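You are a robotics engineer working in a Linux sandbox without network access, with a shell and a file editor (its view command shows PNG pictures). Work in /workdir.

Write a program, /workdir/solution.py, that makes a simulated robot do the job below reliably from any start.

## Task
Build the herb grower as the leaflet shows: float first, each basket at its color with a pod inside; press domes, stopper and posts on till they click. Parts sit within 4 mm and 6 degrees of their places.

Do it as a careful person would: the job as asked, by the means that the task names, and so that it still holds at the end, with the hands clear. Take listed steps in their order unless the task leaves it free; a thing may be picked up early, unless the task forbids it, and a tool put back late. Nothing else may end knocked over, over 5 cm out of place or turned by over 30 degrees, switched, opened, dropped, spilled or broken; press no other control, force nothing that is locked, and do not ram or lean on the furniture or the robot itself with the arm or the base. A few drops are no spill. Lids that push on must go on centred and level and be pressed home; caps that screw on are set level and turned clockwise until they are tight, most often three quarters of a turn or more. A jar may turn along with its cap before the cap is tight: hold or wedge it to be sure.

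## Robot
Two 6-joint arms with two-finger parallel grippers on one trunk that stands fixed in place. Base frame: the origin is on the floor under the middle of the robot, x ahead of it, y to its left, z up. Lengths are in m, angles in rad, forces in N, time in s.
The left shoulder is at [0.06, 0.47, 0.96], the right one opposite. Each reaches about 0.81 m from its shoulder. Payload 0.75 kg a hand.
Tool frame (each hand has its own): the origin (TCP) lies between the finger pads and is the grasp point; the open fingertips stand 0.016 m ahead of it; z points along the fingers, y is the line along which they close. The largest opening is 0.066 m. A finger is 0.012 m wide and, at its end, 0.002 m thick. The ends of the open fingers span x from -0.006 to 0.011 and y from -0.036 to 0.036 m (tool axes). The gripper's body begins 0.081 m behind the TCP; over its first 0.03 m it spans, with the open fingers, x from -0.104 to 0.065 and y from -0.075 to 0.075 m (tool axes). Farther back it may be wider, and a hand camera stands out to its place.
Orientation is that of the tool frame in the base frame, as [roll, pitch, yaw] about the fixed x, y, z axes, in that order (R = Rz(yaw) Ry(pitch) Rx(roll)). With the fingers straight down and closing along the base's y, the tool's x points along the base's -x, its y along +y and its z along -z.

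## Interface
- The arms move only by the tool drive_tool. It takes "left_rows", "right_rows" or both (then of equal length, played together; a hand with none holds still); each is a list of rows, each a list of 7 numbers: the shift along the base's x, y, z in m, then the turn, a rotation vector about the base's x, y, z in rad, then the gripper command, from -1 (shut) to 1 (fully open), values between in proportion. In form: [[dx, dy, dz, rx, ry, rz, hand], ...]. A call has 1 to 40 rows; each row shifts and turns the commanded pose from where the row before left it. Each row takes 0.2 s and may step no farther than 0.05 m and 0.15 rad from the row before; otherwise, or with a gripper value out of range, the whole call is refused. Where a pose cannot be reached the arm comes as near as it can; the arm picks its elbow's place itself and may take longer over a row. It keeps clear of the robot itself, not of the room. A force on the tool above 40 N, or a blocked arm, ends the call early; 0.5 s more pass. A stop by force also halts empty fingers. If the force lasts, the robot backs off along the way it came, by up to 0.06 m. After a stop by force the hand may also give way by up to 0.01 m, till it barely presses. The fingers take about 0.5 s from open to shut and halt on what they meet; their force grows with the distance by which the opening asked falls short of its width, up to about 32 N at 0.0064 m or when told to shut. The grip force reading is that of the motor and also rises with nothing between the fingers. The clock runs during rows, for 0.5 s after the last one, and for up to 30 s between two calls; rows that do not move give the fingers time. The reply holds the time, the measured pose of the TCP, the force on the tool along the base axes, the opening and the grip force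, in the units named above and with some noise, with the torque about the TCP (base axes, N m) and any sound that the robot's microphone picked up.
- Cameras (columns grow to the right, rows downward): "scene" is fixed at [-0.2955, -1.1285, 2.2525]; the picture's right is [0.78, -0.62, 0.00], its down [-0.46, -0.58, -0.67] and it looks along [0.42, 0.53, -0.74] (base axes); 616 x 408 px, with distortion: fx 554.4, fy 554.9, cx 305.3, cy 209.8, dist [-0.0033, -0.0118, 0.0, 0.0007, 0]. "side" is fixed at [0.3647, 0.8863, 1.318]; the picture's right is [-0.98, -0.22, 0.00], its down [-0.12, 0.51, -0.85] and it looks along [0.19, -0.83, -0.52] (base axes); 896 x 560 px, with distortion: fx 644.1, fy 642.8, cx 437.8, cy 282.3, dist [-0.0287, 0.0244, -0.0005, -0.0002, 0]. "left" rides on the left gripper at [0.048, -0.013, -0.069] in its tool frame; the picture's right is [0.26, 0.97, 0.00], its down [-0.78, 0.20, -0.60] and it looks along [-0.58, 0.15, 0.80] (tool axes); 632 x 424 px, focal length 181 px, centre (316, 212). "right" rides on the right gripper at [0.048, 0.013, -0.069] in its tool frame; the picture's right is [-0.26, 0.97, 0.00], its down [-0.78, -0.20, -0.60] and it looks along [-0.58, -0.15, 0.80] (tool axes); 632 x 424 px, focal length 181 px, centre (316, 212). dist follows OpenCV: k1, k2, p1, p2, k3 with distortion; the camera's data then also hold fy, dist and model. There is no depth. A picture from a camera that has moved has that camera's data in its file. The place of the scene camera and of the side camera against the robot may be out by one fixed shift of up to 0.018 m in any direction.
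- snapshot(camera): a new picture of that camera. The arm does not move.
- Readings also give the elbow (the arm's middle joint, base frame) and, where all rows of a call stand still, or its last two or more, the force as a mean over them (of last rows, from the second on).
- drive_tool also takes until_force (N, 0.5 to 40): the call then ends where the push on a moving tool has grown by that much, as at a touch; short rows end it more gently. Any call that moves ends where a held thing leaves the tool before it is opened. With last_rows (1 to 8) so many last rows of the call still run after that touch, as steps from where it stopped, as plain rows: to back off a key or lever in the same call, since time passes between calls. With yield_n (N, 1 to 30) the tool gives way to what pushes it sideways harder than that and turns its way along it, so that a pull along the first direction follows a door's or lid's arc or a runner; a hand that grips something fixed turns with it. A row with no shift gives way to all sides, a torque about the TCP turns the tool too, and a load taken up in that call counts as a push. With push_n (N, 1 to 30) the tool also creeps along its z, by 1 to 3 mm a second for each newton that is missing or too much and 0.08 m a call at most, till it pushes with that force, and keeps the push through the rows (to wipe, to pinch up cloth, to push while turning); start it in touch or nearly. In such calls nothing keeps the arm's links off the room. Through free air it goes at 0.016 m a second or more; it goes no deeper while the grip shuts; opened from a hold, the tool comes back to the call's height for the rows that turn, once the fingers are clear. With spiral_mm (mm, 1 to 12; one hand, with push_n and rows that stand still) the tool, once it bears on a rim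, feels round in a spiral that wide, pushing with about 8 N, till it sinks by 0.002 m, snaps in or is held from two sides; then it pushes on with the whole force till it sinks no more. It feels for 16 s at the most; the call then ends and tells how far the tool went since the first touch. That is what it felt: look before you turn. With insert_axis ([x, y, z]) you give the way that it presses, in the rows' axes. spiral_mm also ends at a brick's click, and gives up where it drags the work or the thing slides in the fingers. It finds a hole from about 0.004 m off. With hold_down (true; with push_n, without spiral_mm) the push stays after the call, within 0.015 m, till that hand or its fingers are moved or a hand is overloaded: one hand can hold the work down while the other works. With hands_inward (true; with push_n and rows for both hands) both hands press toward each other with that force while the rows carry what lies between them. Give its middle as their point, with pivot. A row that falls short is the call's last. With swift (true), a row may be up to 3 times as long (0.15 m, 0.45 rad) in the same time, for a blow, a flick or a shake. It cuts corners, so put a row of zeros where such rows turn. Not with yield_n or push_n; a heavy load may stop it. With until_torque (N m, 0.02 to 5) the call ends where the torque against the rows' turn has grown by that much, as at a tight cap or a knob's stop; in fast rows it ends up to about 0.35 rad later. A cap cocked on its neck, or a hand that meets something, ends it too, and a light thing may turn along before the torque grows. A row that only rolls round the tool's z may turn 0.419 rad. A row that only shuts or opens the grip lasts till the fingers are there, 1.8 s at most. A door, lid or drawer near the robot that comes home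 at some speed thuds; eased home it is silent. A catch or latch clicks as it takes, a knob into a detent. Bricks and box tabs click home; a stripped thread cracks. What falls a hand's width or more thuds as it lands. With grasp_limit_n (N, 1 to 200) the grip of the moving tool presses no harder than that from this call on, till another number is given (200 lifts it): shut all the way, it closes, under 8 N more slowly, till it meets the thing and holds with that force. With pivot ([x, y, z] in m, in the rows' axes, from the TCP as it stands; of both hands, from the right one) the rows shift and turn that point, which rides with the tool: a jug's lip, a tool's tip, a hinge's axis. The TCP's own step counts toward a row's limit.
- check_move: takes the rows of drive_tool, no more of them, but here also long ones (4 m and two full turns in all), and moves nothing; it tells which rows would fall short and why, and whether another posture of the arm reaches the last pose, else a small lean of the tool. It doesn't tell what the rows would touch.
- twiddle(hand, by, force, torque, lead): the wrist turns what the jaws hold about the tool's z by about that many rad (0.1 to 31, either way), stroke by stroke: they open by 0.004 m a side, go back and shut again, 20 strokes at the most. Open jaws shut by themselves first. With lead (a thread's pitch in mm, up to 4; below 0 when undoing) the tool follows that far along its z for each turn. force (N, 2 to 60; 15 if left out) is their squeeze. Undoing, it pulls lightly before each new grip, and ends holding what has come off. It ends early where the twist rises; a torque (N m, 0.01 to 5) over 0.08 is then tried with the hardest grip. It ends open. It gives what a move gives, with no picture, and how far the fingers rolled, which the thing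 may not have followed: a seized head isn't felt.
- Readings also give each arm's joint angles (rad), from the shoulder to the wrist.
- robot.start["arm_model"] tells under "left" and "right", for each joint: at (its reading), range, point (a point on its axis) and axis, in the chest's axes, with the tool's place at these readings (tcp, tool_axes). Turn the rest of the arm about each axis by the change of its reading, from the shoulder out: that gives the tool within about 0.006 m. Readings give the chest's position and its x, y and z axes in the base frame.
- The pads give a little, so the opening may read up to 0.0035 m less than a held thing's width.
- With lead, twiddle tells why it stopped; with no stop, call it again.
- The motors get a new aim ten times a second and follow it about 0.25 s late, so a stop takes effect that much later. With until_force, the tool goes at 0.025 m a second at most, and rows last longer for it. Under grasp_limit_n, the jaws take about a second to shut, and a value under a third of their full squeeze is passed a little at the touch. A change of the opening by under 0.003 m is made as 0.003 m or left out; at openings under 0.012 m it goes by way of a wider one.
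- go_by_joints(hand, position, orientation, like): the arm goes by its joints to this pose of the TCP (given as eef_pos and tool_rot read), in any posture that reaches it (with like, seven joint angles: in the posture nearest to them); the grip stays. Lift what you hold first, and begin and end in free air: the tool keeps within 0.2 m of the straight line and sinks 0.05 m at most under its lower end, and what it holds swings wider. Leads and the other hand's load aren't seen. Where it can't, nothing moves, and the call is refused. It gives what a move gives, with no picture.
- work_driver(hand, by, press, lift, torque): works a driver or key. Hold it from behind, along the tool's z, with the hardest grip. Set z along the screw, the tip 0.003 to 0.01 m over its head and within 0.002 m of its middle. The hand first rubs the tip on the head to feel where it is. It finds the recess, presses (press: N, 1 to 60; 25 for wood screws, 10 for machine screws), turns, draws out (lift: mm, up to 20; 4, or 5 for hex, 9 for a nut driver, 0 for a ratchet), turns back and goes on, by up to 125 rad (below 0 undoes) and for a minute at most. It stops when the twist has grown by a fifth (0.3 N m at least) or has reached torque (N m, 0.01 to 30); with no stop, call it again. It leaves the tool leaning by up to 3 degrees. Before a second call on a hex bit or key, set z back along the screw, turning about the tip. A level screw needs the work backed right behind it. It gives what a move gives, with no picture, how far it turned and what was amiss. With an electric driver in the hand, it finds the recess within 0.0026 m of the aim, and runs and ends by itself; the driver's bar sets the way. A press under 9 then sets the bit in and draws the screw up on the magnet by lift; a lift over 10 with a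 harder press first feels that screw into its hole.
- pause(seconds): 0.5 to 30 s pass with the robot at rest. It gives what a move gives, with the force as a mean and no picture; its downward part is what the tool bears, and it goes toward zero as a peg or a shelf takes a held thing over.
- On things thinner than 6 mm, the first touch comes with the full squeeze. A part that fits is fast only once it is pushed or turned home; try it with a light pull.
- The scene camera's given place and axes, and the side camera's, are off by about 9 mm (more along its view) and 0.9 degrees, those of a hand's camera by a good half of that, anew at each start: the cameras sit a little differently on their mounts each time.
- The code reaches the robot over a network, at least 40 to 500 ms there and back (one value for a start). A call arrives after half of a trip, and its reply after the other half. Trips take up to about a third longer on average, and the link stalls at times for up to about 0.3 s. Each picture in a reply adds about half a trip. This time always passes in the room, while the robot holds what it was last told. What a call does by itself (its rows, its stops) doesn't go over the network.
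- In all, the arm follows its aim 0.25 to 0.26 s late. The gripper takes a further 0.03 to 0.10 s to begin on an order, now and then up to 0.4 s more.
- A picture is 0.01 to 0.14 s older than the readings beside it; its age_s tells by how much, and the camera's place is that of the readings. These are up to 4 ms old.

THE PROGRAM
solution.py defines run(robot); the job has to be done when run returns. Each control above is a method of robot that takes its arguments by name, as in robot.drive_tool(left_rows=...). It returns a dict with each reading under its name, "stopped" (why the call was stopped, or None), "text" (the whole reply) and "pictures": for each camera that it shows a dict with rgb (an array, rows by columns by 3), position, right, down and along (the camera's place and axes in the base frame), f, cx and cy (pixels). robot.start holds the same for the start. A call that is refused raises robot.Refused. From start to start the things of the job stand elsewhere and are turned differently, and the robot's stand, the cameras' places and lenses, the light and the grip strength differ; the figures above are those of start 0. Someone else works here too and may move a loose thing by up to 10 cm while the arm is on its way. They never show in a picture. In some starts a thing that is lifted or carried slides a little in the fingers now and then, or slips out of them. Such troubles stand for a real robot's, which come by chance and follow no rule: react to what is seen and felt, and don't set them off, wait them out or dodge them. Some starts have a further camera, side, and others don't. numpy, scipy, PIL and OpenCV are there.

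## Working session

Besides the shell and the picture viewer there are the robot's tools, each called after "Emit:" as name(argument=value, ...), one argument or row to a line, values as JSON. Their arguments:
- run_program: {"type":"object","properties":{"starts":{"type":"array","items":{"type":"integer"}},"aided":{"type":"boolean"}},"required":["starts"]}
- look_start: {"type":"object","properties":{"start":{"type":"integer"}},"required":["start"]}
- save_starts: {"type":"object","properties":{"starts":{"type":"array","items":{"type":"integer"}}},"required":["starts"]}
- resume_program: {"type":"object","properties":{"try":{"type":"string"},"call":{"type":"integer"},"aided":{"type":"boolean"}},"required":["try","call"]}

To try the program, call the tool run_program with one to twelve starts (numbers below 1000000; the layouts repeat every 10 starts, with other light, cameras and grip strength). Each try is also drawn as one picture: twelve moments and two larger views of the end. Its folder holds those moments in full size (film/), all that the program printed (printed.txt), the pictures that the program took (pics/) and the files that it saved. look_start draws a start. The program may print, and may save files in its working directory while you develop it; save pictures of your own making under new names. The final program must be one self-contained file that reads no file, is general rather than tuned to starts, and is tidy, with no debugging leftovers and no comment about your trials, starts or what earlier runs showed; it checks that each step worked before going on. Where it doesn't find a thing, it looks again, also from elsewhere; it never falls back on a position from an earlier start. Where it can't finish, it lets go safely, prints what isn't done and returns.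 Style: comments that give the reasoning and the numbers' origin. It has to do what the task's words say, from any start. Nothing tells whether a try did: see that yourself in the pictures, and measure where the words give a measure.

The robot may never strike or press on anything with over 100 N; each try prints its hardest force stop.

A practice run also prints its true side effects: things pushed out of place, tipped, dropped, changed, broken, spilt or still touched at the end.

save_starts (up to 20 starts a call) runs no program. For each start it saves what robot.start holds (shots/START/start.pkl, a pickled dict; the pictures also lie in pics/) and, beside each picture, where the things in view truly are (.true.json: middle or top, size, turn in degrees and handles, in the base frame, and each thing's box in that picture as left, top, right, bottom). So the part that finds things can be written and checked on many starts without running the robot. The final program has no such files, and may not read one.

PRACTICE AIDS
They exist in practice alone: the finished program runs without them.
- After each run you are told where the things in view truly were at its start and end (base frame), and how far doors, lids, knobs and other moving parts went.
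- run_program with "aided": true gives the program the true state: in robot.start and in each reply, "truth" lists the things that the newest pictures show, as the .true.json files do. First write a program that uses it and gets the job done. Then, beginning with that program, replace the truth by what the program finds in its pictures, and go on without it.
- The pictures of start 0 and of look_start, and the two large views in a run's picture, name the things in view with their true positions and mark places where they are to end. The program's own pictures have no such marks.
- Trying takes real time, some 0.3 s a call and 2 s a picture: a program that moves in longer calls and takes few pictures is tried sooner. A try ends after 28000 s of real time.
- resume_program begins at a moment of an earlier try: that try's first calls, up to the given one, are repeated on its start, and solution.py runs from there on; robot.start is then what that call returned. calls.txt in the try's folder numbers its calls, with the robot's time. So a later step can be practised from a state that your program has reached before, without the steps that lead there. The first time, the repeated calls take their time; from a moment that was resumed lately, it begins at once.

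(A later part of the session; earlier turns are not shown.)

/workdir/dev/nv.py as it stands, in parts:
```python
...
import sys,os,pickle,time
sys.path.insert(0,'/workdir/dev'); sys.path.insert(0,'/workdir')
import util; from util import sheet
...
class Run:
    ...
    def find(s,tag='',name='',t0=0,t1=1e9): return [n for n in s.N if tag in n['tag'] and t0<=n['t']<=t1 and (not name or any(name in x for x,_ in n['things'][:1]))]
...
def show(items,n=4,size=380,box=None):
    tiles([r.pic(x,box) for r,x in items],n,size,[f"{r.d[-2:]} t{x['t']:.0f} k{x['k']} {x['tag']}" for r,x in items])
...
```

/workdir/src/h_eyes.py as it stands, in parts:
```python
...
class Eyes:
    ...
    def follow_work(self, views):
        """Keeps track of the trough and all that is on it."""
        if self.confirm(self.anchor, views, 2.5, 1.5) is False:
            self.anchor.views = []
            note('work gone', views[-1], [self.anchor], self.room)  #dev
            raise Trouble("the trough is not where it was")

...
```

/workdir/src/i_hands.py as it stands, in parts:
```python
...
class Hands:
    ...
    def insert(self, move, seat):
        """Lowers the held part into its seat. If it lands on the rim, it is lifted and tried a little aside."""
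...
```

```bash
cd /workdir && cat src/c_shape.py src/c_view.py src/f_room.py
```

```text
# ---------------------------------------------------------------- shapes (given in mm)

def rounded(length, width, corner, x=0, y=0):
    """Outline of a rectangle with round corners."""
    angle = (np.linspace(0, 90, 7) + 90 * np.arange(4)[:, None]) * DEG
    middles = np.array([[1, 1], [-1, 1], [-1, -1], [1, -1]]) * (np.array([length, width]) / 2 - corner) + [x, y]
    return (middles[:, None] + corner * np.stack([np.cos(angle), np.sin(angle)], -1)).reshape(-1, 2)


def circle(diameter, x=0, y=0):
    return rounded(diameter, diameter, diameter / 2, x, y)


def ring(outer, inner, foot, top):
    """Profile of a tube, from its diameters and heights."""
    return [(inner / 2, foot), (outer / 2, foot), (outer / 2, top), (inner / 2, top)]


def along_outline(outline, count=None):
    """Evenly spaced points on a closed outline, and its direction at each."""
    closed = np.vstack([outline, outline[:1]]).astype(float)
    length = np.r_[0, np.cumsum(norm(np.diff(closed, axis=0)) + 1e-9)]
    count = count or int(length[-1] / np.clip(length[-1] / 36, 2, 8))
    marks = (np.arange(count) + 0.5) * length[-1] / count
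    side = np.searchsorted(length, marks) - 1
    return np.transpose([np.interp(marks, length, c) for c in closed.T]), unit(np.diff(closed, axis=0))[side]


def lines_at(outline, height):
    """An outline as sharp edges: rows of a point (m) and the edge's direction there."""
    points, directions = along_outline(outline)
    return np.c_[points * MM, np.full(len(points), height * MM), directions, np.zeros(len(points))]


class Section:
    """Signed distances (m, below 0 inside) to a plane figure: an outline with holes."""

    def __init__(self, outlines):
        corners = np.vstack(outlines)
        self.cell = 0.25 if np.ptp(corners, axis=0).min() < 60 else 0.5
        self.low = corners.min(0) - 20
        self.size = ((corners.max(0) + 20 - self.low) / self.cell).astype(int)
        inside = np.zeros(self.size[::-1], np.uint8)
        cv2.fillPoly(inside, [np.int32(np.round((o - self.low) / self.cell)) for o in outlines], 1)
        self.table = self.cell * (cv2.distanceTransform(1 - inside, cv2.DIST_L2, 5) + 0.5 * inside
                                  - cv2.distanceTransform(inside, cv2.DIST_L2, 5))

    def __call__(self, u, v):
        u, v = (u / MM - self.low[0]) / self.cell + 0.5, (v / MM - self.low[1]) / self.cell + 0.5
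        i, j = np.clip(u, 0, self.size[0] - 1), np.clip(v, 0, self.size[1] - 1)
        beyond = np.hypot(u - i, v - j)
        return MM * (self.table[j.astype(int), i.astype(int)] + 0.7 * self.cell * beyond)


class Turned:
    """A profile of (radius, height), listed outward and up, turned about an upright axis."""

    def __init__(self, profile, x=0, y=0):
        profile = np.array(profile, float)
        self.axis = np.array([x, y, 0]) * MM
        self.section = Section([np.where(profile[:, :1] == 0, profile - [15, 0], profile)])
        sides = unit(np.roll(profile, -1, 0) - profile)
        sharp = ((sides * np.roll(sides, 1, 0)).sum(1) < 0.85) & (profile[:, 0] > 0)
        self.lines = np.vstack([lines_at(circle(2 * r, x, y), z) for r, z in profile[sharp]])
        points, directions = along_outline(profile, 60)
        self.walls = np.c_[points * MM, directions][(directions[:, 1] > 0.2) & (points[:, 0] > 0)]
        self.box = np.array([[-1, -1, 0], [1, 1, 0]]) * profile[:, 0].max() + [x, y, 0]
        self.box[:, 2] = profile[:, 1].min(), profile[:, 1].max()

    def distance(self, p):
        return self.section(np.hypot(p[..., 0] - self.axis[0], p[..., 1] - self.axis[1]), p[..., 2])

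    def limbs(self, eye):
        """Where sight lines from the eye graze the round wall."""
        r, z, outward, upward = self.walls.T
        x, y, height = eye - self.axis
        cosine = (r + outward / upward * (height - z)) / max(np.hypot(x, y), 1e-6)
        rows = []
        for side in (1, -1):
            angle = np.arctan2(y, x) + side * np.arccos(np.clip(cosine, -1, 1))
            c, s = np.cos(angle), np.sin(angle)
            points = np.c_[r * c, r * s, z] + self.axis
            rows.append(np.c_[points, unit(np.cross(np.c_[upward * c, upward * s, -outward], points - eye))])
        return np.vstack(rows)[np.tile(np.abs(cosine) < 1, 2)]


class Slab:
    """An outline with holes, raised between two heights."""

    def __init__(self, foot, top, *outlines):
        self.foot, self.top, self.section = foot * MM, top * MM, Section(outlines)
        self.lines = np.vstack([lines_at(outline, top) for outline in outlines] + [lines_at(outlines[0], foot)])
        self.box = np.array([[*outlines[0].min(0), foot], [*outlines[0].max(0), top]])

    def distance(self, p):
        flat, high = self.section(p[..., 0], p[..., 1]), np.maximum(p[..., 2] - self.top, self.foot - p[..., 2])
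        return np.hypot(np.maximum(flat, 0), np.maximum(high, 0)) + np.minimum(np.maximum(flat, high), 0)

    def limbs(self, eye):
        return np.zeros((0, 6))


class Grasp:
    """The tool's pose in a thing's frame, the thing's width there, how far the fingers open beforehand,
    and how much the planner shuns it."""

    def __init__(self, T, width, opening, cost=0.0):
        self.pose, self.width, self.opening, self.cost = T, width, opening, cost


def pinch(point, heading, tilt, depth, width, play=11, cost=0.0):
    """A grasp whose fingertips (16 mm ahead of the TCP) go by a depth beyond a point of the thing."""
    R = tool_axes(heading * DEG, tilt * DEG)
    return Grasp(pose((point - R @ [1, 0, 16 - depth]) * MM, R), width * MM, (width + play) * MM, cost)


def round_grasps(low, width, *girths):
    """Grasps at all angles to a round thing's axis. From its top end the corners of the fingertips
    (11 mm apart) come down to the height low; at the edge of the reach they may also stop short.
    From its side or foot they take it at one of the girths, each a height and a diameter."""
    grasps = []
    for tilt, short in [(tilt, 0) for tilt in range(-60, 61, 10)] + [(35, 0), (45, 0), (45, 6), (50, 6), (55, 6)]:
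        across, along = abs(np.sin(tilt * DEG)), np.cos(tilt * DEG)
        height = low + (6 * along + 5.5) * across
        grasps.append(pinch([0, 0, height], 0, tilt, 6 * across - short, width, cost=short / 8))
    return grasps + [pinch([0, 0, height], 0, side * tilt, 5, diameter, cost=0.2)
                     for height, diameter in girths for tilt in range(75, 151, 15) for side in (1, -1)]


def pushes_on(height, width=0):
    """Ways to press on a round thing: the lower corner of the fingertips bears on its axis, or, with
    the fingers shut on a pin of that width, on the shoulder beside the pin."""
    return [Grasp(pose((np.array([0, 0, height]) - R @ [1 + np.clip(tilt / 2, -5.5, 5.5) * (1 - 0.4 * bool(width)), 0, 16]) * MM, R),
                  width * MM, 2.6 * width * MM) for tilt in range(-40, 41, 5) for R in [tool_axes(0, tilt * DEG)]]


class Shape:
    """A part's solids and the lines printed on it. Its origin is the middle of its foot. rests lists
    the ways it may be found: by how many degrees it leans, and how high its support usually is."""

    def __init__(self, *solids, marks=(), hidden=(), clear=False, weight=0.1, rests=((0, 0),), grasps=(), pushes=(), squeeze=32):
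        self.solids, self.clear, self.weight = solids + tuple(hidden), clear, weight
        self.grasps, self.pushes, self.squeeze = list(grasps), list(pushes), squeeze
        self.shown, self.rests = solids, [(lean * DEG, height * MM) for lean, height in rests]
        self.round = len(solids) == 1 and isinstance(solids[0], Turned)
        self.lines = np.vstack([solid.lines for solid in solids] + list(marks))
        corners = np.vstack([solid.box for solid in self.solids]) * MM
        self.box = np.array([corners.min(0), corners.max(0)])
        self.middle, self.height = self.box.mean(0), self.box[1, 2]
        self.radius = norm(self.box[1] - self.middle)
        # Points all over it, some 8 mm apart, to tell what it would touch.
        points = np.vstack([self.lines[:, :3]] + [solid.limbs(np.array([*eye, 0]))[:, :3]
                                                   for solid in solids for eye in ((1, 0), (0, 1))])
        self.skin = points[np.unique(np.round(points / (8 * MM)), axis=0, return_index=True)[1]]

    def distance(self, points):
        return np.min([solid.distance(points) for solid in self.solids], axis=0)

    def edges(self, eye):
        return np.vstack([self.lines] + [solid.limbs(eye) for solid in self.shown])

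    def resting(self, spot, lean=0.0, yaw=0.0):
        """Its pose with its middle over a spot of a level surface, leaning toward the yaw."""
        R = turn(2, yaw) @ turn(1, lean)
        lowest = (self.lines[:, :3] @ turn(1, lean)[2]).min() if lean else 0
        return pose(spot - R @ self.middle * [1, 1, 0] - lowest * UP, R)


class Thing:
    def __init__(self, name, shape, paints=(), T=None):
        self.name, self.shape, self.paints, self.pose = name, shape, paints, T
        self.views = []         # close pictures of it where it is now
        self.clicked = False

    def seen_by(self, arm):
        """The two arms disagree by a few millimetres, so each measures for itself what it handles."""
        return len(self.views) > 1 and self.views[0].arm is arm

    def at(self, T):
        return Thing(self.name, self.shape, self.paints, T)

    @property
    def middle(self):
        return place(self.pose, self.shape.middle)

    def distance(self, points, beyond=0.02):
        """Signed distances of points from the thing; for those farther off, just a bound."""
        local = (points - self.pose[:3, 3]) @ self.pose[:3, :3]
        distance = np.maximum(self.shape.box[0] - local, local - self.shape.box[1]).max(-1)
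        near = distance < beyond
        if near.any():
            distance[near] = self.shape.distance(local[near])
        return distance


# ---------------------------------------------------------------- pictures

# A finger's blade and its root, as fitted to their outline in the hand camera's pictures: corners
# in tool x, y beyond the pad, and tool z.
FINGER = [np.array(corners) * MM for corners in (
    [(x, y, 17) for x in (-5.5, 7.5) for y in (-0.7, 3)] + [(-10, -0.7, -41), (23, -0.7, -32), (18, 24.5, -35)],
    [(-20, 4, -42), (-16, 11, -91), (39, 3, -66), (19, -1, -36), (24, 12, -43), (22.5, 34, -40), (36, 12, -68), (-14, 47, -72)])]

# Colours as measured in pictures, against the camera's white: the logarithms of red/green, of
# blue/green and of the brightness, then how far each varies with the shading.
PAINTS = {"white": (0.0, -0.01, -0.15, 0.035, 0.035, 0.2), "grey": (-0.015, 0.045, -0.72, 0.03, 0.03, 0.3),
          "clear": (-0.09, 0.04, -0.5, 0.03, 0.03, 0.2), "table": (0.155, -0.135, -1.0, 0.045, 0.045, 0.25),
          "peat": (0.28, -0.22, -1.4, 0.05, 0.05, 0.35), "bamboo": (0.14, -0.34, -0.31, 0.05, 0.07, 0.15),
          "cork": (0.27, -0.38, -0.7, 0.06, 0.07, 0.3), "orange": (0.68, -0.65, -1.06, 0.15, 0.15, 0.3),
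          "green": (-0.48, -0.62, -1.4, 0.18, 0.25, 0.6), "purple": (0.3, 0.65, -1.25, 0.13, 0.22, 0.6),
          "yellow": (0.22, -0.9, -0.9, 0.11, 0.25, 0.55), "red": (1.0, -0.03, -1.45, 0.33, 0.12, 0.6),
          "blue": (-0.42, 0.45, -1.15, 0.12, 0.12, 0.55), "other": (0.0, 0.0, -1.5, 0.6, 0.6, 1.2)}


def hue_of(rgb):
    shade = np.log(np.asarray(rgb, np.float32) + 8)
    return shade @ np.float32([[1, 0, 1 / 3], [-1, -1, 1 / 3], [0, 1, 1 / 3]])


class View:
    """A hand camera's picture, with the joint readings that it was taken at."""

    def __init__(self, arm, picture, read):
        self.arm, self.read, self.opening = arm, read, arm.opening
        self.rgb = np.ascontiguousarray(picture["rgb"][..., :3])
        self.f, self.centre = picture["f"], np.array([picture["cx"], picture["cy"]]) - 0.5
        self.labels = self.labelled = None
        self.update()

    def tone(self):
        """On a log scale a step counts the same in light and shade. Colour counts double, as the
        clear domes differ from the tray in little else."""
        shade = np.log(self.rgb.astype(np.float32) + 30)
        return 2 * shade - shade.mean(-1, keepdims=True)

    def update(self):
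        self.tool = self.arm.fk(self.read + self.arm.errors[:6])
        self.camera = self.arm.camera_at(self.read, self.arm.errors)
        self.eye = self.camera[:3, 3]
        self.clear = np.zeros(self.rgb.shape[:2], np.uint8)
        self.clear[2:-2, 2:-2] = 1
        for piece, side in itertools.product(FINGER, (1, -1)):
            corners = (piece + [0, self.opening / 2, 0]) * [1, side, 1]
            pixels = np.clip(self.project(carry(self.tool, corners))[0], -2e4, 2e4)
            cv2.fillConvexPoly(self.clear, cv2.convexHull(np.int32(pixels)), 0)

    def shows(self, paints):
        """Whether each pixel's likeliest paint is one of these."""
        if self.labelled is not self.arm.white:
            hue = hue_of(cv2.GaussianBlur(self.rgb, (3, 3), 0)) - self.arm.white
            costs = [cv2.transform(np.square(hue - np.float32(p[:3])), 0.5 / np.square([p[3:]])) + np.float32(np.log(p[3:]).sum())
                     for p in PAINTS.values()]
            self.labels, self.labelled = np.argmin(costs, 0).astype(np.uint8), self.arm.white
            self.labels[(self.rgb.min(-1) > 215) & (self.rgb.max(-1) > 250)] = list(PAINTS).index("white")
        return np.isin(list(PAINTS), paints)[self.labels]

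    def project(self, points):
        """Pixels and depths of points."""
        local = (points - self.eye) @ self.camera[:3, :3]
        depth = np.maximum(local[..., 2], 1e-6)
        return self.centre + self.f * local[..., :2] / depth[..., None], depth

    def rays(self, pixels):
        flat = (np.asarray(pixels, float) - self.centre) / self.f
        return unit(np.concatenate([flat, np.ones_like(flat[..., :1])], -1) @ self.camera[:3, :3].T)

    def at(self, image, pixels):
        """An image's nearest values at pixels; those outside it take the border's."""
        column = np.clip(pixels[..., 0] + 0.5, 0, image.shape[1] - 1).astype(int)
        return image[np.clip(pixels[..., 1] + 0.5, 0, image.shape[0] - 1).astype(int), column]

    def unhidden(self, points, things):
        """Which points no thing stands in front of."""
        steps = np.r_[np.arange(1, 30, 2), np.arange(30, 160, 4)] * MM
        toward = self.eye - points
        walk = points[:, None] + np.minimum(steps, norm(toward)[:, None])[..., None] * unit(toward)[:, None]
        seen = np.ones(len(points), bool)
        for thing in things:
            # Most things are nowhere near the sight lines.
            near = seen & (norm(np.cross(thing.middle - points, unit(toward))) < thing.shape.radius)
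            if near.any():
                seen[near] = thing.distance(walk[near], 0).min(1) > -0.3 * MM
        return seen

    def edges(self, thing, others):
        """The thing's edges that this picture can show: their points, and the normals of the planes
        through them and the eye."""
        rows = thing.shape.edges(place(inverse(thing.pose), self.eye))
        points = carry(thing.pose, rows[:, :3])
        planes = np.cross(rows[:, 3:] @ thing.pose[:3, :3].T, unit(points - self.eye))
        pixels, depth = self.project(points)
        keep = (self.at(self.clear, pixels) > 0) & (depth > 0.03) & (norm(planes) > 0.2)
        keep[keep] = self.unhidden(points[keep], [other for other in others if other is not thing] + [thing] * (not thing.shape.clear))
        return points[keep], unit(planes[keep])

    def steps_near(self, points, planes, reach):
        """Looks across each edge for a step in the picture, about reach pixels to either side.
        Returns how far off it is (pixels), how sure it is (0 to 1), and pixels per metre there."""
        pixels, depth = self.project(points)
        across = (planes @ self.camera[:3, :3])[:, :2]
        scale, across = self.f / depth / norm(across), unit(across)
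        offsets = np.arange(-int(4 * reach + 4), int(4 * reach + 5)) / 2
        line = pixels[:, None] + offsets[:, None] * across[:, None]
        beside = (across[:, ::-1] * [1, -1])[:, None]
        tone = sum(cv2.remap(self.tone, np.float32(line + k * beside), None, cv2.INTER_LINEAR) for k in (-1, 0, 1)) / 3
        step = norm(tone[:, 3:] - tone[:, :-3]) * (self.at(self.clear, line[:, 3:]) & self.at(self.clear, line[:, :-3]))
        before, here, after, offsets = step[:, :-2], step[:, 1:-1], step[:, 2:], offsets[2:-3] + 0.25
        # Grain makes steps of about 0.03; from 0.1 on a step is surely an edge.
        sure = ((here > before) & (here >= after) & (before > 0) & (after > 0)) * here ** 2 / (here ** 2 + 0.07 ** 2)
        best = (sure * here ** 0.3 * np.exp(-0.5 * (offsets / reach) ** 2)).argmax(1)
        before, here, after, sure = (a[np.arange(len(best)), best] for a in (before, here, after, sure))
        return offsets[best] + 0.25 * (after - before) / np.maximum(2 * here - before - after, 1e-6) * (sure > 0), sure, scale


# ---------------------------------------------------------------- moving among things

TABLE = 0.74                # the worktop's nominal height; it is measured again after the survey
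HEADINGS = np.arange(-180, 180, 15) * DEG


def hand_spheres(opening, side):
    """The hand as spheres in the tool frame (rows of x, y, z and radius), from its outline in pictures."""
    rows = []
    for z in (15, 12, 8, 3, -3, -10, -19, -30, -44, -61):
        radius = np.interp(z, (-72, -40, 16), (12, 9.5, 1))
        back, front = np.interp(z, (-40, 16), (-27, -4.5)), np.interp(z, (-40, 16), (28, 6.5))
        rows += [(x, y * (opening / MM / 2 + radius), z, radius)
                 for x in np.linspace(back + radius, front - radius, 3) for y in (1, -1)]
    rows += [(x, y * (opening / MM / 2 + 24), z, 13) for x in (-4, 12) for y in (1, -1) for z in (-49, -66)]
    rows += [(x, y, -85, 14) for x in (-10, 13) for y in range(-63, 64, 21)]            # the fingers' rail
    rows += [(52, -13 * side, -80, 18), (35, -13 * side, -100, 20)]                     # camera
    rows += [(x, y, -115, 24) for x in (-102, -80, -50) for y in (-8, 8)]               # bracket
    rows += [(-15, 0, z, 32) for z in (-120, -150, -180, -205)]                         # motor and wrist
    return np.array(rows) * MM


class Room:
    """What stands on the table, and the ways round it."""

    def __init__(self):
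        self.table = TABLE
        self.things = []
        self.work = []          # the trough and what is mounted on it

    def move_work(self, before, after):
        for thing in self.work:
            thing.pose = after @ inverse(before) @ thing.pose

    def distance(self, points, without=(), table=True):
        """Distances from points to the nearest thing, good up to 5 cm."""
        flat = points.reshape(-1, 3)
        distance = flat[:, 2] - self.table if table else np.ones(len(flat))
        for thing in self.things:
            if thing not in without:
                near = norm(flat - thing.middle) < thing.shape.radius + 0.05
                if near.any():
                    distance[near] = np.minimum(distance[near], thing.distance(flat[near], 0.05))
        return distance.reshape(points.shape[:-1])

    def clearance(self, arm, q, opening, without=(), loaded=False, table=True):
        """The least distance of the arm, and if loaded of what it holds, from all else."""
        T, joints, _ = arm.links(q)
        spheres = hand_spheres(opening, arm.side)
        if loaded and arm.held:
            spheres = np.vstack([spheres, np.c_[carry(arm.hold, arm.held.shape.skin), 0 * arm.held.shape.skin[:, 0]]])
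        share = np.linspace(0, 1, 6)[:, None]
        forearm = joints[..., 2:3, :] * share + joints[..., 3:4, :] * (1 - share)
        points = np.concatenate([carry(T, spheres[:, :3]), forearm], -2)
        return (self.distance(points, [*without, arm.held], table) - np.r_[spheres[:, 3], [0.035] * 6]).min(-1)

    def way(self, arm, goal, opening):
        """Paths from where the arm is to joint angles: the shortest that keeps 15 mm from everything.
        Where it must, the hand rises, and draws in toward the shoulder to be able to."""
        def raised(q, height, inward):
            T = arm.fk(q)
            home = unit((arm.shoulder - T[:3, 3]) * [1, 1, 0])
            options = arm.ik(shifted(T, max(0, height - T[2, 3]) * UP + home * (inward + np.arange(0, 0.2, 0.01))[:, None]))
            return options[np.argmax(arm.slack(options) > 0)]

        ends = self.clearance(arm, np.array([arm.q, goal]), opening, loaded=True)
        best, best_score = None, -np.inf
        for inward, height in itertools.product((0, 0.06, 0.14), self.table + np.arange(0, 0.38, 0.04)):
            up, down = raised(arm.q, height, inward), raised(goal, height, inward)
            paths = [arm.line(arm.fk(up)), arm.swing(down, up), arm.line(arm.fk(goal), arm.fk(down))]
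            q = np.vstack(paths)
            if arm.slack(q).min() < min(0, arm.slack(arm.q)) - 0.03 or np.abs(np.diff(q, axis=0)).max() > 0.2:
                continue
            # Near its ends a way need not be freer than they are.
            tcp = arm.fk(q)[:, :3, 3]
            wanted = np.minimum(15 * MM, (ends - 1.5 * MM + 0.2 * norm(tcp[:, None] - tcp[[0, -1]])).min(1))
            spare = min(0, (self.clearance(arm, q, opening, loaded=True) - wanted).min())
            score = 100 * spare - norm(np.diff(tcp, axis=0)).sum()
            if score > best_score:
                best, best_score, best_spare = [path for path in paths if len(path) > 1] or paths[-1:], score, spare
            if spare == 0:
                break
        if best is None or best_spare < -6 * MM:
            raise Trouble(f"there is no free way for the {arm.name} arm")
        return best

    def travel(self, arm, target):
        paths = self.way(arm, arm.ik(target), arm.opening)
        stop = arm.follow(*paths, pace=0.03 if arm.held else 0.045)
        if stop:
            raise Trouble(f"the {arm.name} arm was stopped on its way ({stop})")

    def lookouts(self, arm, point, distance):
        """Tool poses that show a point in the clear top of the picture from about a distance."""
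        heading, tilt, far = (a.ravel() for a in np.meshgrid(HEADINGS, np.arange(-15, 50, 15) * DEG, distance * np.array([1, 1.3])))
        R = tool_axes(heading, tilt)
        sight = R @ arm.stated_mount[:3, :3] @ unit(np.array([0, -0.62, 1]))
        T = pose(point - far[:, None] * sight - R @ arm.stated_mount[:3, 3], R)
        keep = arm.slack(arm.ik(T)) > 0.03
        keep[keep] = self.clearance(arm, arm.ik(T[keep]), arm.opening, loaded=True) > 0.025
        return T[keep], sight[keep], far[keep]

    def look_at(self, arm, point, distance=0.2, earlier=()):
        """A picture of a point, from a side that the earlier pictures did not show."""
        T, sight, far = self.lookouts(arm, point, distance)
        if not len(T):
            raise Trouble(f"the {arm.name} hand cannot look there")
        score = -0.12 * np.abs(arm.ik(T) - arm.q).max(-1) - 3 * far - 0.3 * norm(sight[:, :2])
        if earlier:
            score += np.min([norm(sight - unit(point - view.eye)) + 0.15 * norm(T[:, :3, 0] - view.tool[:3, 0])
                             for view in earlier], axis=0)
        self.travel(arm, T[score.argmax()])
        return arm.look()
```

```bash
cd /workdir && cat src/g_plan.py
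```

```text
# ---------------------------------------------------------------- planning

LIFT = 0.055                # a straight lift that frees any part from its rack, cup or socket
CARRY = 0.8                 # the cost of one more pick and place; a tilt of 40 degrees costs 1
SEAT_COUNTS = 2.5           # a tilt weighs more at the seat, where a millimetre matters


def strain(arm, T):
    """How awkward tool poses are for the arm, the lift from them included; infinite out of reach."""
    near = norm(T[..., :3, 3] - HAND * T[..., :3, 2] - arm.shoulder) < norm(UPPER_ARM) + FOREARM
    slack = np.zeros(near.shape)
    slack[near] = np.minimum(arm.slack(arm.ik(T[near])), arm.slack(arm.ik(shifted(T[near], LIFT * UP))))
    tilt = np.arccos(np.clip(-T[..., 2, 2], -1, 1))
    return np.where(slack > 0, (tilt / (40 * DEG)) ** 2 + 4 * np.maximum(0.15 - slack, 0), np.inf)


def tool_poses(shape, poses, grasps):
    """The tool's pose for each pose of a thing, each grasp, and each turn that leaves the thing the same."""
    turns = pose(R=turn(2, HEADINGS if shape.round else [0.0]))
    return np.asarray(poses)[:, None, None] @ (turns @ np.array([grasp.pose for grasp in grasps])[:, None])


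class Move:
    """A pick or a placing: the arm, its grasp, the tool's pose, and the cost of the whole route."""

    def __init__(self, arm, grasp, tool, cost, last):
        self.arm, self.grasp, self.tool, self.cost, self.last = arm, grasp, tool, cost, last


class Planner:
    """Neither arm reaches everything, and a grasp that suits a lying part does not suit its seat. So a
    part may be set down on the way and taken anew, also by the other arm."""

    def __init__(self, room, arms):
        self.room, self.arms = room, arms

    def on_table(self, points, margin):
        """The table is sure to be under the trays and between them."""
        trays = [thing for thing in self.room.things if thing.shape in (SMALL_TRAY, LARGE_TRAY)]
        sides = ConvexHull(np.vstack([carry(tray.pose, tray.shape.skin)[:, :2] for tray in trays])).equations
        return (points[..., :2] @ sides[:, :2].T + sides[:, 2]).max(-1) < -margin

    def rests(self, thing):
        """Free, level places for a thing, standing and, unless it stands already, lying."""
        shape, room = thing.shape, self.room
        spots = grid((0.25, -0.6), (0.75, 0.6), room.table, 0.016).reshape(-1, 3)
        spots = spots[self.on_table(spots, 0.005)]
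        ways = [] if shape is POST else [(0, 0, 1)]             # a post would topple off its pin
        if lean_of(thing.pose) > 30 * DEG or shape is POST:
            ways += [(lean, yaw, 9) for lean, _ in shape.rests[1:2] if lean < 2 for yaw in HEADINGS[::3]]
        if not shape.round:
            ways = [(0, yaw, 9) for yaw in HEADINGS[::2]]
        poses = []
        for lean, yaw, every in ways:
            skin = carry(shape.resting(0 * UP, lean, yaw), shape.skin[::len(shape.skin) // 40 + 1])
            foot = spots[::every, None] + (skin + 8 * MM * unit(skin * [1, 1, 0])) * [1, 1, 0]
            on_tray = room.distance(foot + 4 * MM * UP, [thing], table=False) < 0
            level = spots[::every] + 8 * MM * UP * on_tray[:, :1]
            raised = level[:, None] + np.maximum(skin, [-1, -1, 12 * MM])
            free = (on_tray.all(1) | ~on_tray.any(1)) & (room.distance(raised, [thing]).min(1) > 10 * MM)
            poses += [shape.resting(spot, lean, yaw) for spot in level[free]]
        return poses

    def crowding(self, arm, T, opening, thing):
        """How near the open hand comes to other things at tool poses and on its way down to them.
        The fingertips are meant to end close above the support, so they need room only higher up."""
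        heights, wanted = np.array([2, 6, 20, LIFT / MM]) * MM, np.array([1, 8, 12, 12]) * MM
        clearance = self.room.clearance(arm, arm.ik(shifted(T[:, None], heights[:, None] * UP)), opening, [thing])
        return np.where(clearance.min(1) > -2.5 * MM, 1.5 * np.maximum(1 - clearance / wanted, 0).max(1), np.inf)

    def next_move(self, thing, goal):
        """The first move of the cheapest route to the goal, or with no goal to any rest: the pick, or
        if the thing is in a hand, the placing."""
        holder = next((arm for arm in self.arms if arm.held is thing), None)
        grasps = thing.shape.grasps + ([Grasp(inverse(holder.hold), 0, holder.took.grasp.opening)] if holder else [])
        poses = [thing.pose, thing.pose if goal is None else goal] + self.rests(thing)
        tools = tool_poses(thing.shape, poses, grasps)
        # Costs by place, arm, grasp and turn.
        costs = np.stack([strain(arm, tools) for arm in self.arms], 1) + np.array([grasp.cost for grasp in grasps])[:, None]
        costs[1] *= np.inf if goal is None else SEAT_COUNTS
        costs[0] += 0.4 * np.array([not thing.seen_by(arm) for arm in self.arms])[:, None, None]
        costs[np.isnan(costs)] = np.inf
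        checked = np.zeros(costs.shape[:3], bool)
        if holder:
            own = self.arms.index(holder), -1
            placing = costs[(slice(None), *own)].copy()
            costs[0], costs[:, :, -1], checked[0] = np.inf, np.inf, True
            costs[(slice(None), *own)], costs[(0, *own)] = placing, 0
        # Telling what the hand would touch is slow, so it is done only along the best route so far.
        while True:
            route, total = cheapest(costs.min(-1) + 0.15 * ~checked, goal is None)
            if not route:
                raise Trouble(f"no arm can take the {thing.name} to its place")
            todo = [step for step in route if not checked[step]]
            if not todo:
                n, a, k = step = route[1 if holder else 0]
                return Move(self.arms[a], grasps[k], tools[n, k, costs[step].argmin()], total, route[1][0] == 1)
            for n, a, k in todo:
                some = np.isfinite(costs[n, a, k])
                costs[n, a, k, some] += self.crowding(self.arms[a], tools[n, k, some], grasps[k].opening, thing)
                checked[n, a, k] = True

    def improvise(self, thing):
        """A pick for a round thing that no usual grasp gets at, by a random search that narrows down on
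        the best. The fingers may stand askew to its axis, since they square it as they close."""
        arm = min(self.arms, key=lambda arm: norm(arm.shoulder - thing.middle))
        outward = np.arctan2(*(thing.middle - arm.shoulder)[1::-1]) / DEG
        # A height on the axis, where that lies in the tool frame, heading, tilt, roll, and the opening.
        low = np.array([5, -4, -6, 9, outward - 60, 0, -100, 20])
        high = np.array([thing.shape.height / MM - 4, 6, 6, 16, outward + 60, 65, 100, 66])
        chance = np.random.default_rng(0)
        x = chance.uniform(low, high, (20000, 8))
        for narrowing in 0.08 * 0.85 ** np.arange(14):
            x[:, 7] = np.round(x[:, 7] / 3) * 3
            R = tool_axes(x[:, 4] * DEG, x[:, 5] * DEG) @ turn(2, x[:, 6] * DEG)
            T = pose(carry(thing.pose, x[:, :1] * MM * UP) - (R @ x[:, 1:4, None])[..., 0] * MM, R)
            skew, awkward = np.abs(R[:, :, 1] @ thing.pose[:3, 2]), strain(arm, T)
            room = np.full(len(x), -np.inf)
            for opening in np.unique(x[:, 7]):
                some = np.isfinite(awkward) & (skew < 0.45) & (x[:, 7] == opening)
                if some.any():
                    room[some] = np.min([self.room.clearance(arm, arm.ik(shifted(T[some], height * UP)), opening * MM)
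                                         for height in (0.5 * MM, 20 * MM)], axis=0) / MM
            best = np.argsort(awkward + 3 * skew + 0.3 * x[:, 3] - np.minimum(room, 5))[:60]
            T, room, opening = T[best[0]], room[best[0]], x[best[0], 7] * MM
            x = np.vstack([x[best], np.repeat(x[best], 25, 0) + chance.normal(size=(1500, 8)) * (high - low) * narrowing])
            x = np.clip(x, low, high)
        say('improvise', thing.name, x[0].round(0), round(room, 1))  #dev
        if room < -2:
            raise Trouble(f"no hand can get at the {thing.name}")
        return Move(arm, Grasp(inverse(thing.pose) @ T, None, opening), T, 10, False)

    def pick(self, thing, goal):
        try:
            return self.next_move(thing, goal)
        except Trouble:
            if not thing.shape.round:
                raise
            return self.improvise(thing)

    def pushing(self, thing):
        """The handiest way to press on a thing."""
        pushes = thing.shape.pushes
        tools = tool_poses(thing.shape, [thing.pose], pushes)[0]
        costs = np.array([strain(arm, tools) + 0.1 * norm(arm.tcp - thing.middle) for arm in self.arms])
        for arm, own in zip(self.arms, costs):
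            some = np.isfinite(own)
            if some.any():
                own[some] += (self.crowding(arm, tools[some], pushes[0].opening, thing)
                              + 0.03 * np.abs(arm.ik(tools[some]) - arm.q).max(-1))
        a, k, n = np.unravel_index(costs.argmin(), costs.shape)
        if np.isinf(costs[a, k, n]):
            raise Trouble(f"no hand can press on the {thing.name}")
        return Move(self.arms[a], pushes[k], tools[k, n], costs[a, k, n], True)

    def better_place(self, trough, loads):
        """Where to drag the trough so that the long parts, which stay in one hand, reach it with little
        tilt (the small ones lie between these). Loads are such parts, each with its seat's pose in the
        trough's frame. None if the trough stands well."""
        steps = np.array([(x, y, 0, 0, 0, yaw) for yaw in np.arange(-60, 61, 15) * DEG
                          for x, y, _ in grid((-0.16, -0.16), (0.161, 0.161), 0, 0.02).reshape(-1, 3)])
        effort = 15 * norm(steps[:, :3]) + 1.5 * np.abs(steps[:, 5])
        steps, effort = steps[np.argsort(effort)], np.sort(effort)
        # It needs room all along its way; overhanging the trays' line by 5 cm it still stands safely.
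        foot = trough.shape.skin[trough.shape.skin[:, 2] < 5 * MM][::2]
        keep = self.on_table(carry(nudged(trough.pose, steps), foot[::4]), -0.05).all(1)
        for share in (1, 0.75, 0.5, 0.25):
            way = carry(nudged(trough.pose, share * steps[keep]), foot)
            keep[keep] = self.room.distance(way, self.room.work, table=False).min(1) > 0.012 * share
        keep[0] = True
        places, worst = nudged(trough.pose, steps[keep]), 0
        for thing, seat in loads:
            grasps = [grasp for grasp in thing.shape.grasps if grasp.pose[2, 2] < -0.45]
            tools = tool_poses(thing.shape, [thing.pose, *places @ seat], grasps)
            costs = [strain(arm, tools).min(-1) + [grasp.cost for grasp in grasps] for arm in self.arms]
            worst = np.maximum(worst, np.min([(cost[0] + SEAT_COUNTS * cost[1:]).min(-1) for cost in costs], axis=0))
        best = np.argmin(worst + effort[keep])
        say('pull? worst', worst[0], worst[best], steps[keep][best] * [1000, 1000, 0, 0, 0, 1 / DEG])  #dev
        return places[best] if worst[0] > 3 and best > 0 else None

    def wall_pinch(self, trough, goal):
        """Where to take the trough to drag it to a goal. Pulled at r and moving by v it turns by
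        (r x v) / k^2, where k is about 85 mm, the mean reach of its foot; that should be the turn wanted."""
        tools = tool_poses(TROUGH, [trough.pose, goal], TROUGH.grasps)[:, :, 0]
        step, k = gap(trough.pose, goal), 0.085
        astray = np.cross(tools[0, :, :3, 3] - trough.middle, step[:3])[:, 2] - k ** 2 * step[5]
        costs = np.array([strain(arm, tools).sum(0) for arm in self.arms]) + 30 * np.abs(astray) / np.hypot(norm(step[:3]), k * step[5])
        for arm, own in zip(self.arms, costs):
            own[np.abs(np.diff(arm.ik(tools), axis=0)).max((0, 2)) > 2] = np.inf        # the wrist would have to unwind
            some = np.isfinite(own)
            if some.any():
                own[some] += self.crowding(arm, tools[0, some], TROUGH.grasps[0].opening, trough)
        a, g = np.unravel_index(costs.argmin(), costs.shape)
        if np.isinf(costs[a, g]):
            raise Trouble("no hand reaches the trough")
        say('pinch', self.arms[a].name, costs[a, g], astray[g] / k ** 2 / DEG, TROUGH.grasps[g].pose[:3, 3] * 1000)  #dev
        return Move(self.arms[a], TROUGH.grasps[g], tools[0, g], costs[a, g], False)


def cheapest(costs, anywhere):
    """The cheapest route from place 0 to place 1 (or anywhere else) with up to five picks, as the
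    (place, arm, grasp) of each pick and placing, and its cost."""
    flat = costs.reshape(len(costs), -1)
    left = np.where((np.arange(len(flat)) == 1) | anywhere, 0, np.inf)
    for _ in range(5):
        left[0] = np.inf
        after = flat + left[:, None]
        before = flat + after.min(0) + CARRY
        left = np.minimum(left, before.min(1))
    route, n = [], 0
    while np.isfinite(left[0]) and left[n] > 0:
        hold = before[n].argmin()
        route += [(m, *np.unravel_index(hold, costs.shape[1:])) for m in (n, after[:, hold].argmin())]
        n = route[-1][0]
    return route, left[0]
```

```bash
cd /workdir && awk '$1>=255 && $1<=372' runs/009_start36/out.txt | cut -c1-190 | head -50; echo ....; awk '$1>=190 && $1<=246' runs/009_start39/out.txt | cut -c1-190 | head -40
cat > /tmp/a.py <<'E'
import sys; sys.path.insert(0,'/workdir/dev')
from nv import *
items=[]
for s in (30,31,32,33,35,36,37,39):
    r=Run(f'009_start{s}'); n=r.find('work gone'); items+=[(r,n[0])]
    if s in (35,): items+=[(r,n[-1])]
show(items,3,600)
E
python /tmp/a.py
```

```text
258 confirm deck 0.9 0.2 [-0.5 -0.5  0. ] [ 0.  0. -0.]
258   [34] hover
260 down [ 0.8 -0.  -0.5 -2.1 -3.9 -0.1] tilt 0.0
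262 shut deck 17.1 18.5 29.0 [ 1.1 -0.2 -0.5 -4.1 -2.4 -0.7]
264 in hand deck 0 0.96 0.45 first 0.96 0.45 [-0.1  1.1  0.8] [-0.   0.6  0. ] w 17.1
264   [35] held
264 place deck left True 0.8
276 in hand deck 0 0.94 0.35 first 0.94 0.35 [-0.   0.  -0.1] [-0.  0. -0.] w 17.1
276   [36] held
276 confirm trough 0.5 0.2 [-0.4 -1.4 -1.1] [0.  0.  0.2]
276   [36] line up
280 above (0, 0) [ 0.5  0.2 34.9 -2.5 -5.   1.3] tilt 0.83
282 lower 22.0 21.0 [-0.3  0.2 20.9  0.7  1.3  1.3] [2.6, -1.7, 2.8]
283 lower 13.67 14.25 [ 0.1  0.1 14.2 -0.6 -1.4 -3.6] [2.5, -1.2, 3.6]
284 lower 5.33 7.78 [ 1.  -0.1  7.7 -1.9 -4.1 -3.5] [7.6, -2.9, 5.6]
286 lower -3.0 6.64 [ 1.1  0.5  6.3 -1.9 -8.6 -2.1] [-1.9, 1.7, 13.9]
286 short 6.64
291 in hand deck 0 0.95 0.38 first 0.95 0.38 [-0.  -0.  -0.1] [ 1.1 -1.4  0. ] w 17.1
291   [37] held
291 confirm trough 0.19 0.2 [ 3.9  2.6 -1. ] [ 0.   0.  -0.3]
291   [37] work gone
291 TROUBLE the trough is not where it was
304 in hand deck 0 0.96 0.43 first 0.96 0.43 [0.  0.  0.1] [-0. -0. -0.] w 17.1
304   [38] held
308 lower 3.0 4.25 [ 1.6  0.8  4.2  0.  -9.4 -0.1] [-3.7, -1.7, 2.5]
309 lower -2.5 -1.14 [ 1.6  1.  -1.1 -0.2 -8.3  4. ] [-8.8, -2.3, 4.2]
310 lower -6.0 -1.16 [  2.6   1.3  -1.2   1.2 -10.    5.4] [-2.1, -0.2, 11.7]
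310 set down [  2.6   1.3  -1.2   1.2 -10.    5.4] [509.7 591.8 760.5]
315 confirm deck 0.92 0.2 [-0.2  0.2 -0.2] [0.  0.  0.1]
315   [39] set down
326 locate trough 0.76 0.46 lean 1.33 [547.8 208.6 771.3] [ 5.5 -0.5  1.2]
326   [41] inspect
326   [41] inspect
326 pull? worst 0.46 0.46 [-0. -0.  0.  0.  0.  0.]
326 pick deck left 1.46
340 locate deck 0.94 0.7 lean 0.37 [512.3 593.6 764.4] [ 0.   0.3 -0.9]
340   [43] inspect
340   [43] inspect
340 pick deck left 1.06
348 confirm deck 0.97 0.2 [ 0.1 -0.1 -0.1] [ 0.  0. -0.]
348   [44] hover
352 down [ 1.   1.1  0.4 -3.2 -0.1  2.3] tilt 0.0
354 shut deck 17.1 18.5 28.7 [ 1.1  1.3  0.3 -2.7 -2.   2.3]
356 in hand deck 0 0.94 0.48 first 0.94 0.48 [ 0.6  1.1 -0.5] [-0.1  0.7 -0. ] w 17.1
356   [45] held
356 place deck left True 0.8
368 in hand deck 0 0.94 0.33 first 0.94 0.33 [-0.   0.1  0. ] [-0.  -0.1  0. ] w 17.1
368   [46] held
368 confirm trough 0.15 0.2 [ 3.1  3.  -1.2] [0.  0.  0.8]
368   [46] work gone
....
192 shut float 6.6 7.4 28.0 [-0.1  0.2 -0.9 -1.4  3.9 -2.6]
194 in hand float 0 0.89 0.67 first 0.89 0.67 [-0.1  0.2  0.2] [-0.2 -1.   0.1] w 6.6
194   [28] held
194 place float right False 1.68
199 in hand float 0 0.92 0.5 first 0.92 0.5 [-0.3  0.5  0.3] [ 0.  -0.5  0. ] w 6.6
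199   [29] held
202 lower 3.0 10.13 [ 1.4  0.8 10.1 11.8 -8.   2.1] [-0.2, -0.6, 10.5]
202 set down [ 1.4  0.8 10.1 11.8 -8.   2.1] [426.   24.  736.5]
207 confirm float 0.84 0.38 [0.5 1.2 0.2] [-0.  0.  0.]
207   [30] set down
207 pick float left 1.2
222 confirm trough 0.41 0.2 [1.9 4.2 0.3] [ 0.   0.  -0.2]
222   [32] work gone
222 TROUBLE the trough is not where it was
232 locate trough 0.51 0.57 lean 1.23 [480.4 103.1 765.3] [0.2 1.5 3.6]
232   [34] inspect
232   [34] inspect
232 confirm float 0.66 0.54 [-0.3 -2.7 -0.9] [-0.   0.   0.1]
232 pull? worst 1.22 0.26 [-20.  -0.   0.   0.   0.  15.]
245 confirm trough 0.39 0.2 [0.8 2.4 1.4] [0.  0.  0.7]
245   [36] work gone
245 TROUBLE the trough is not where it was
```

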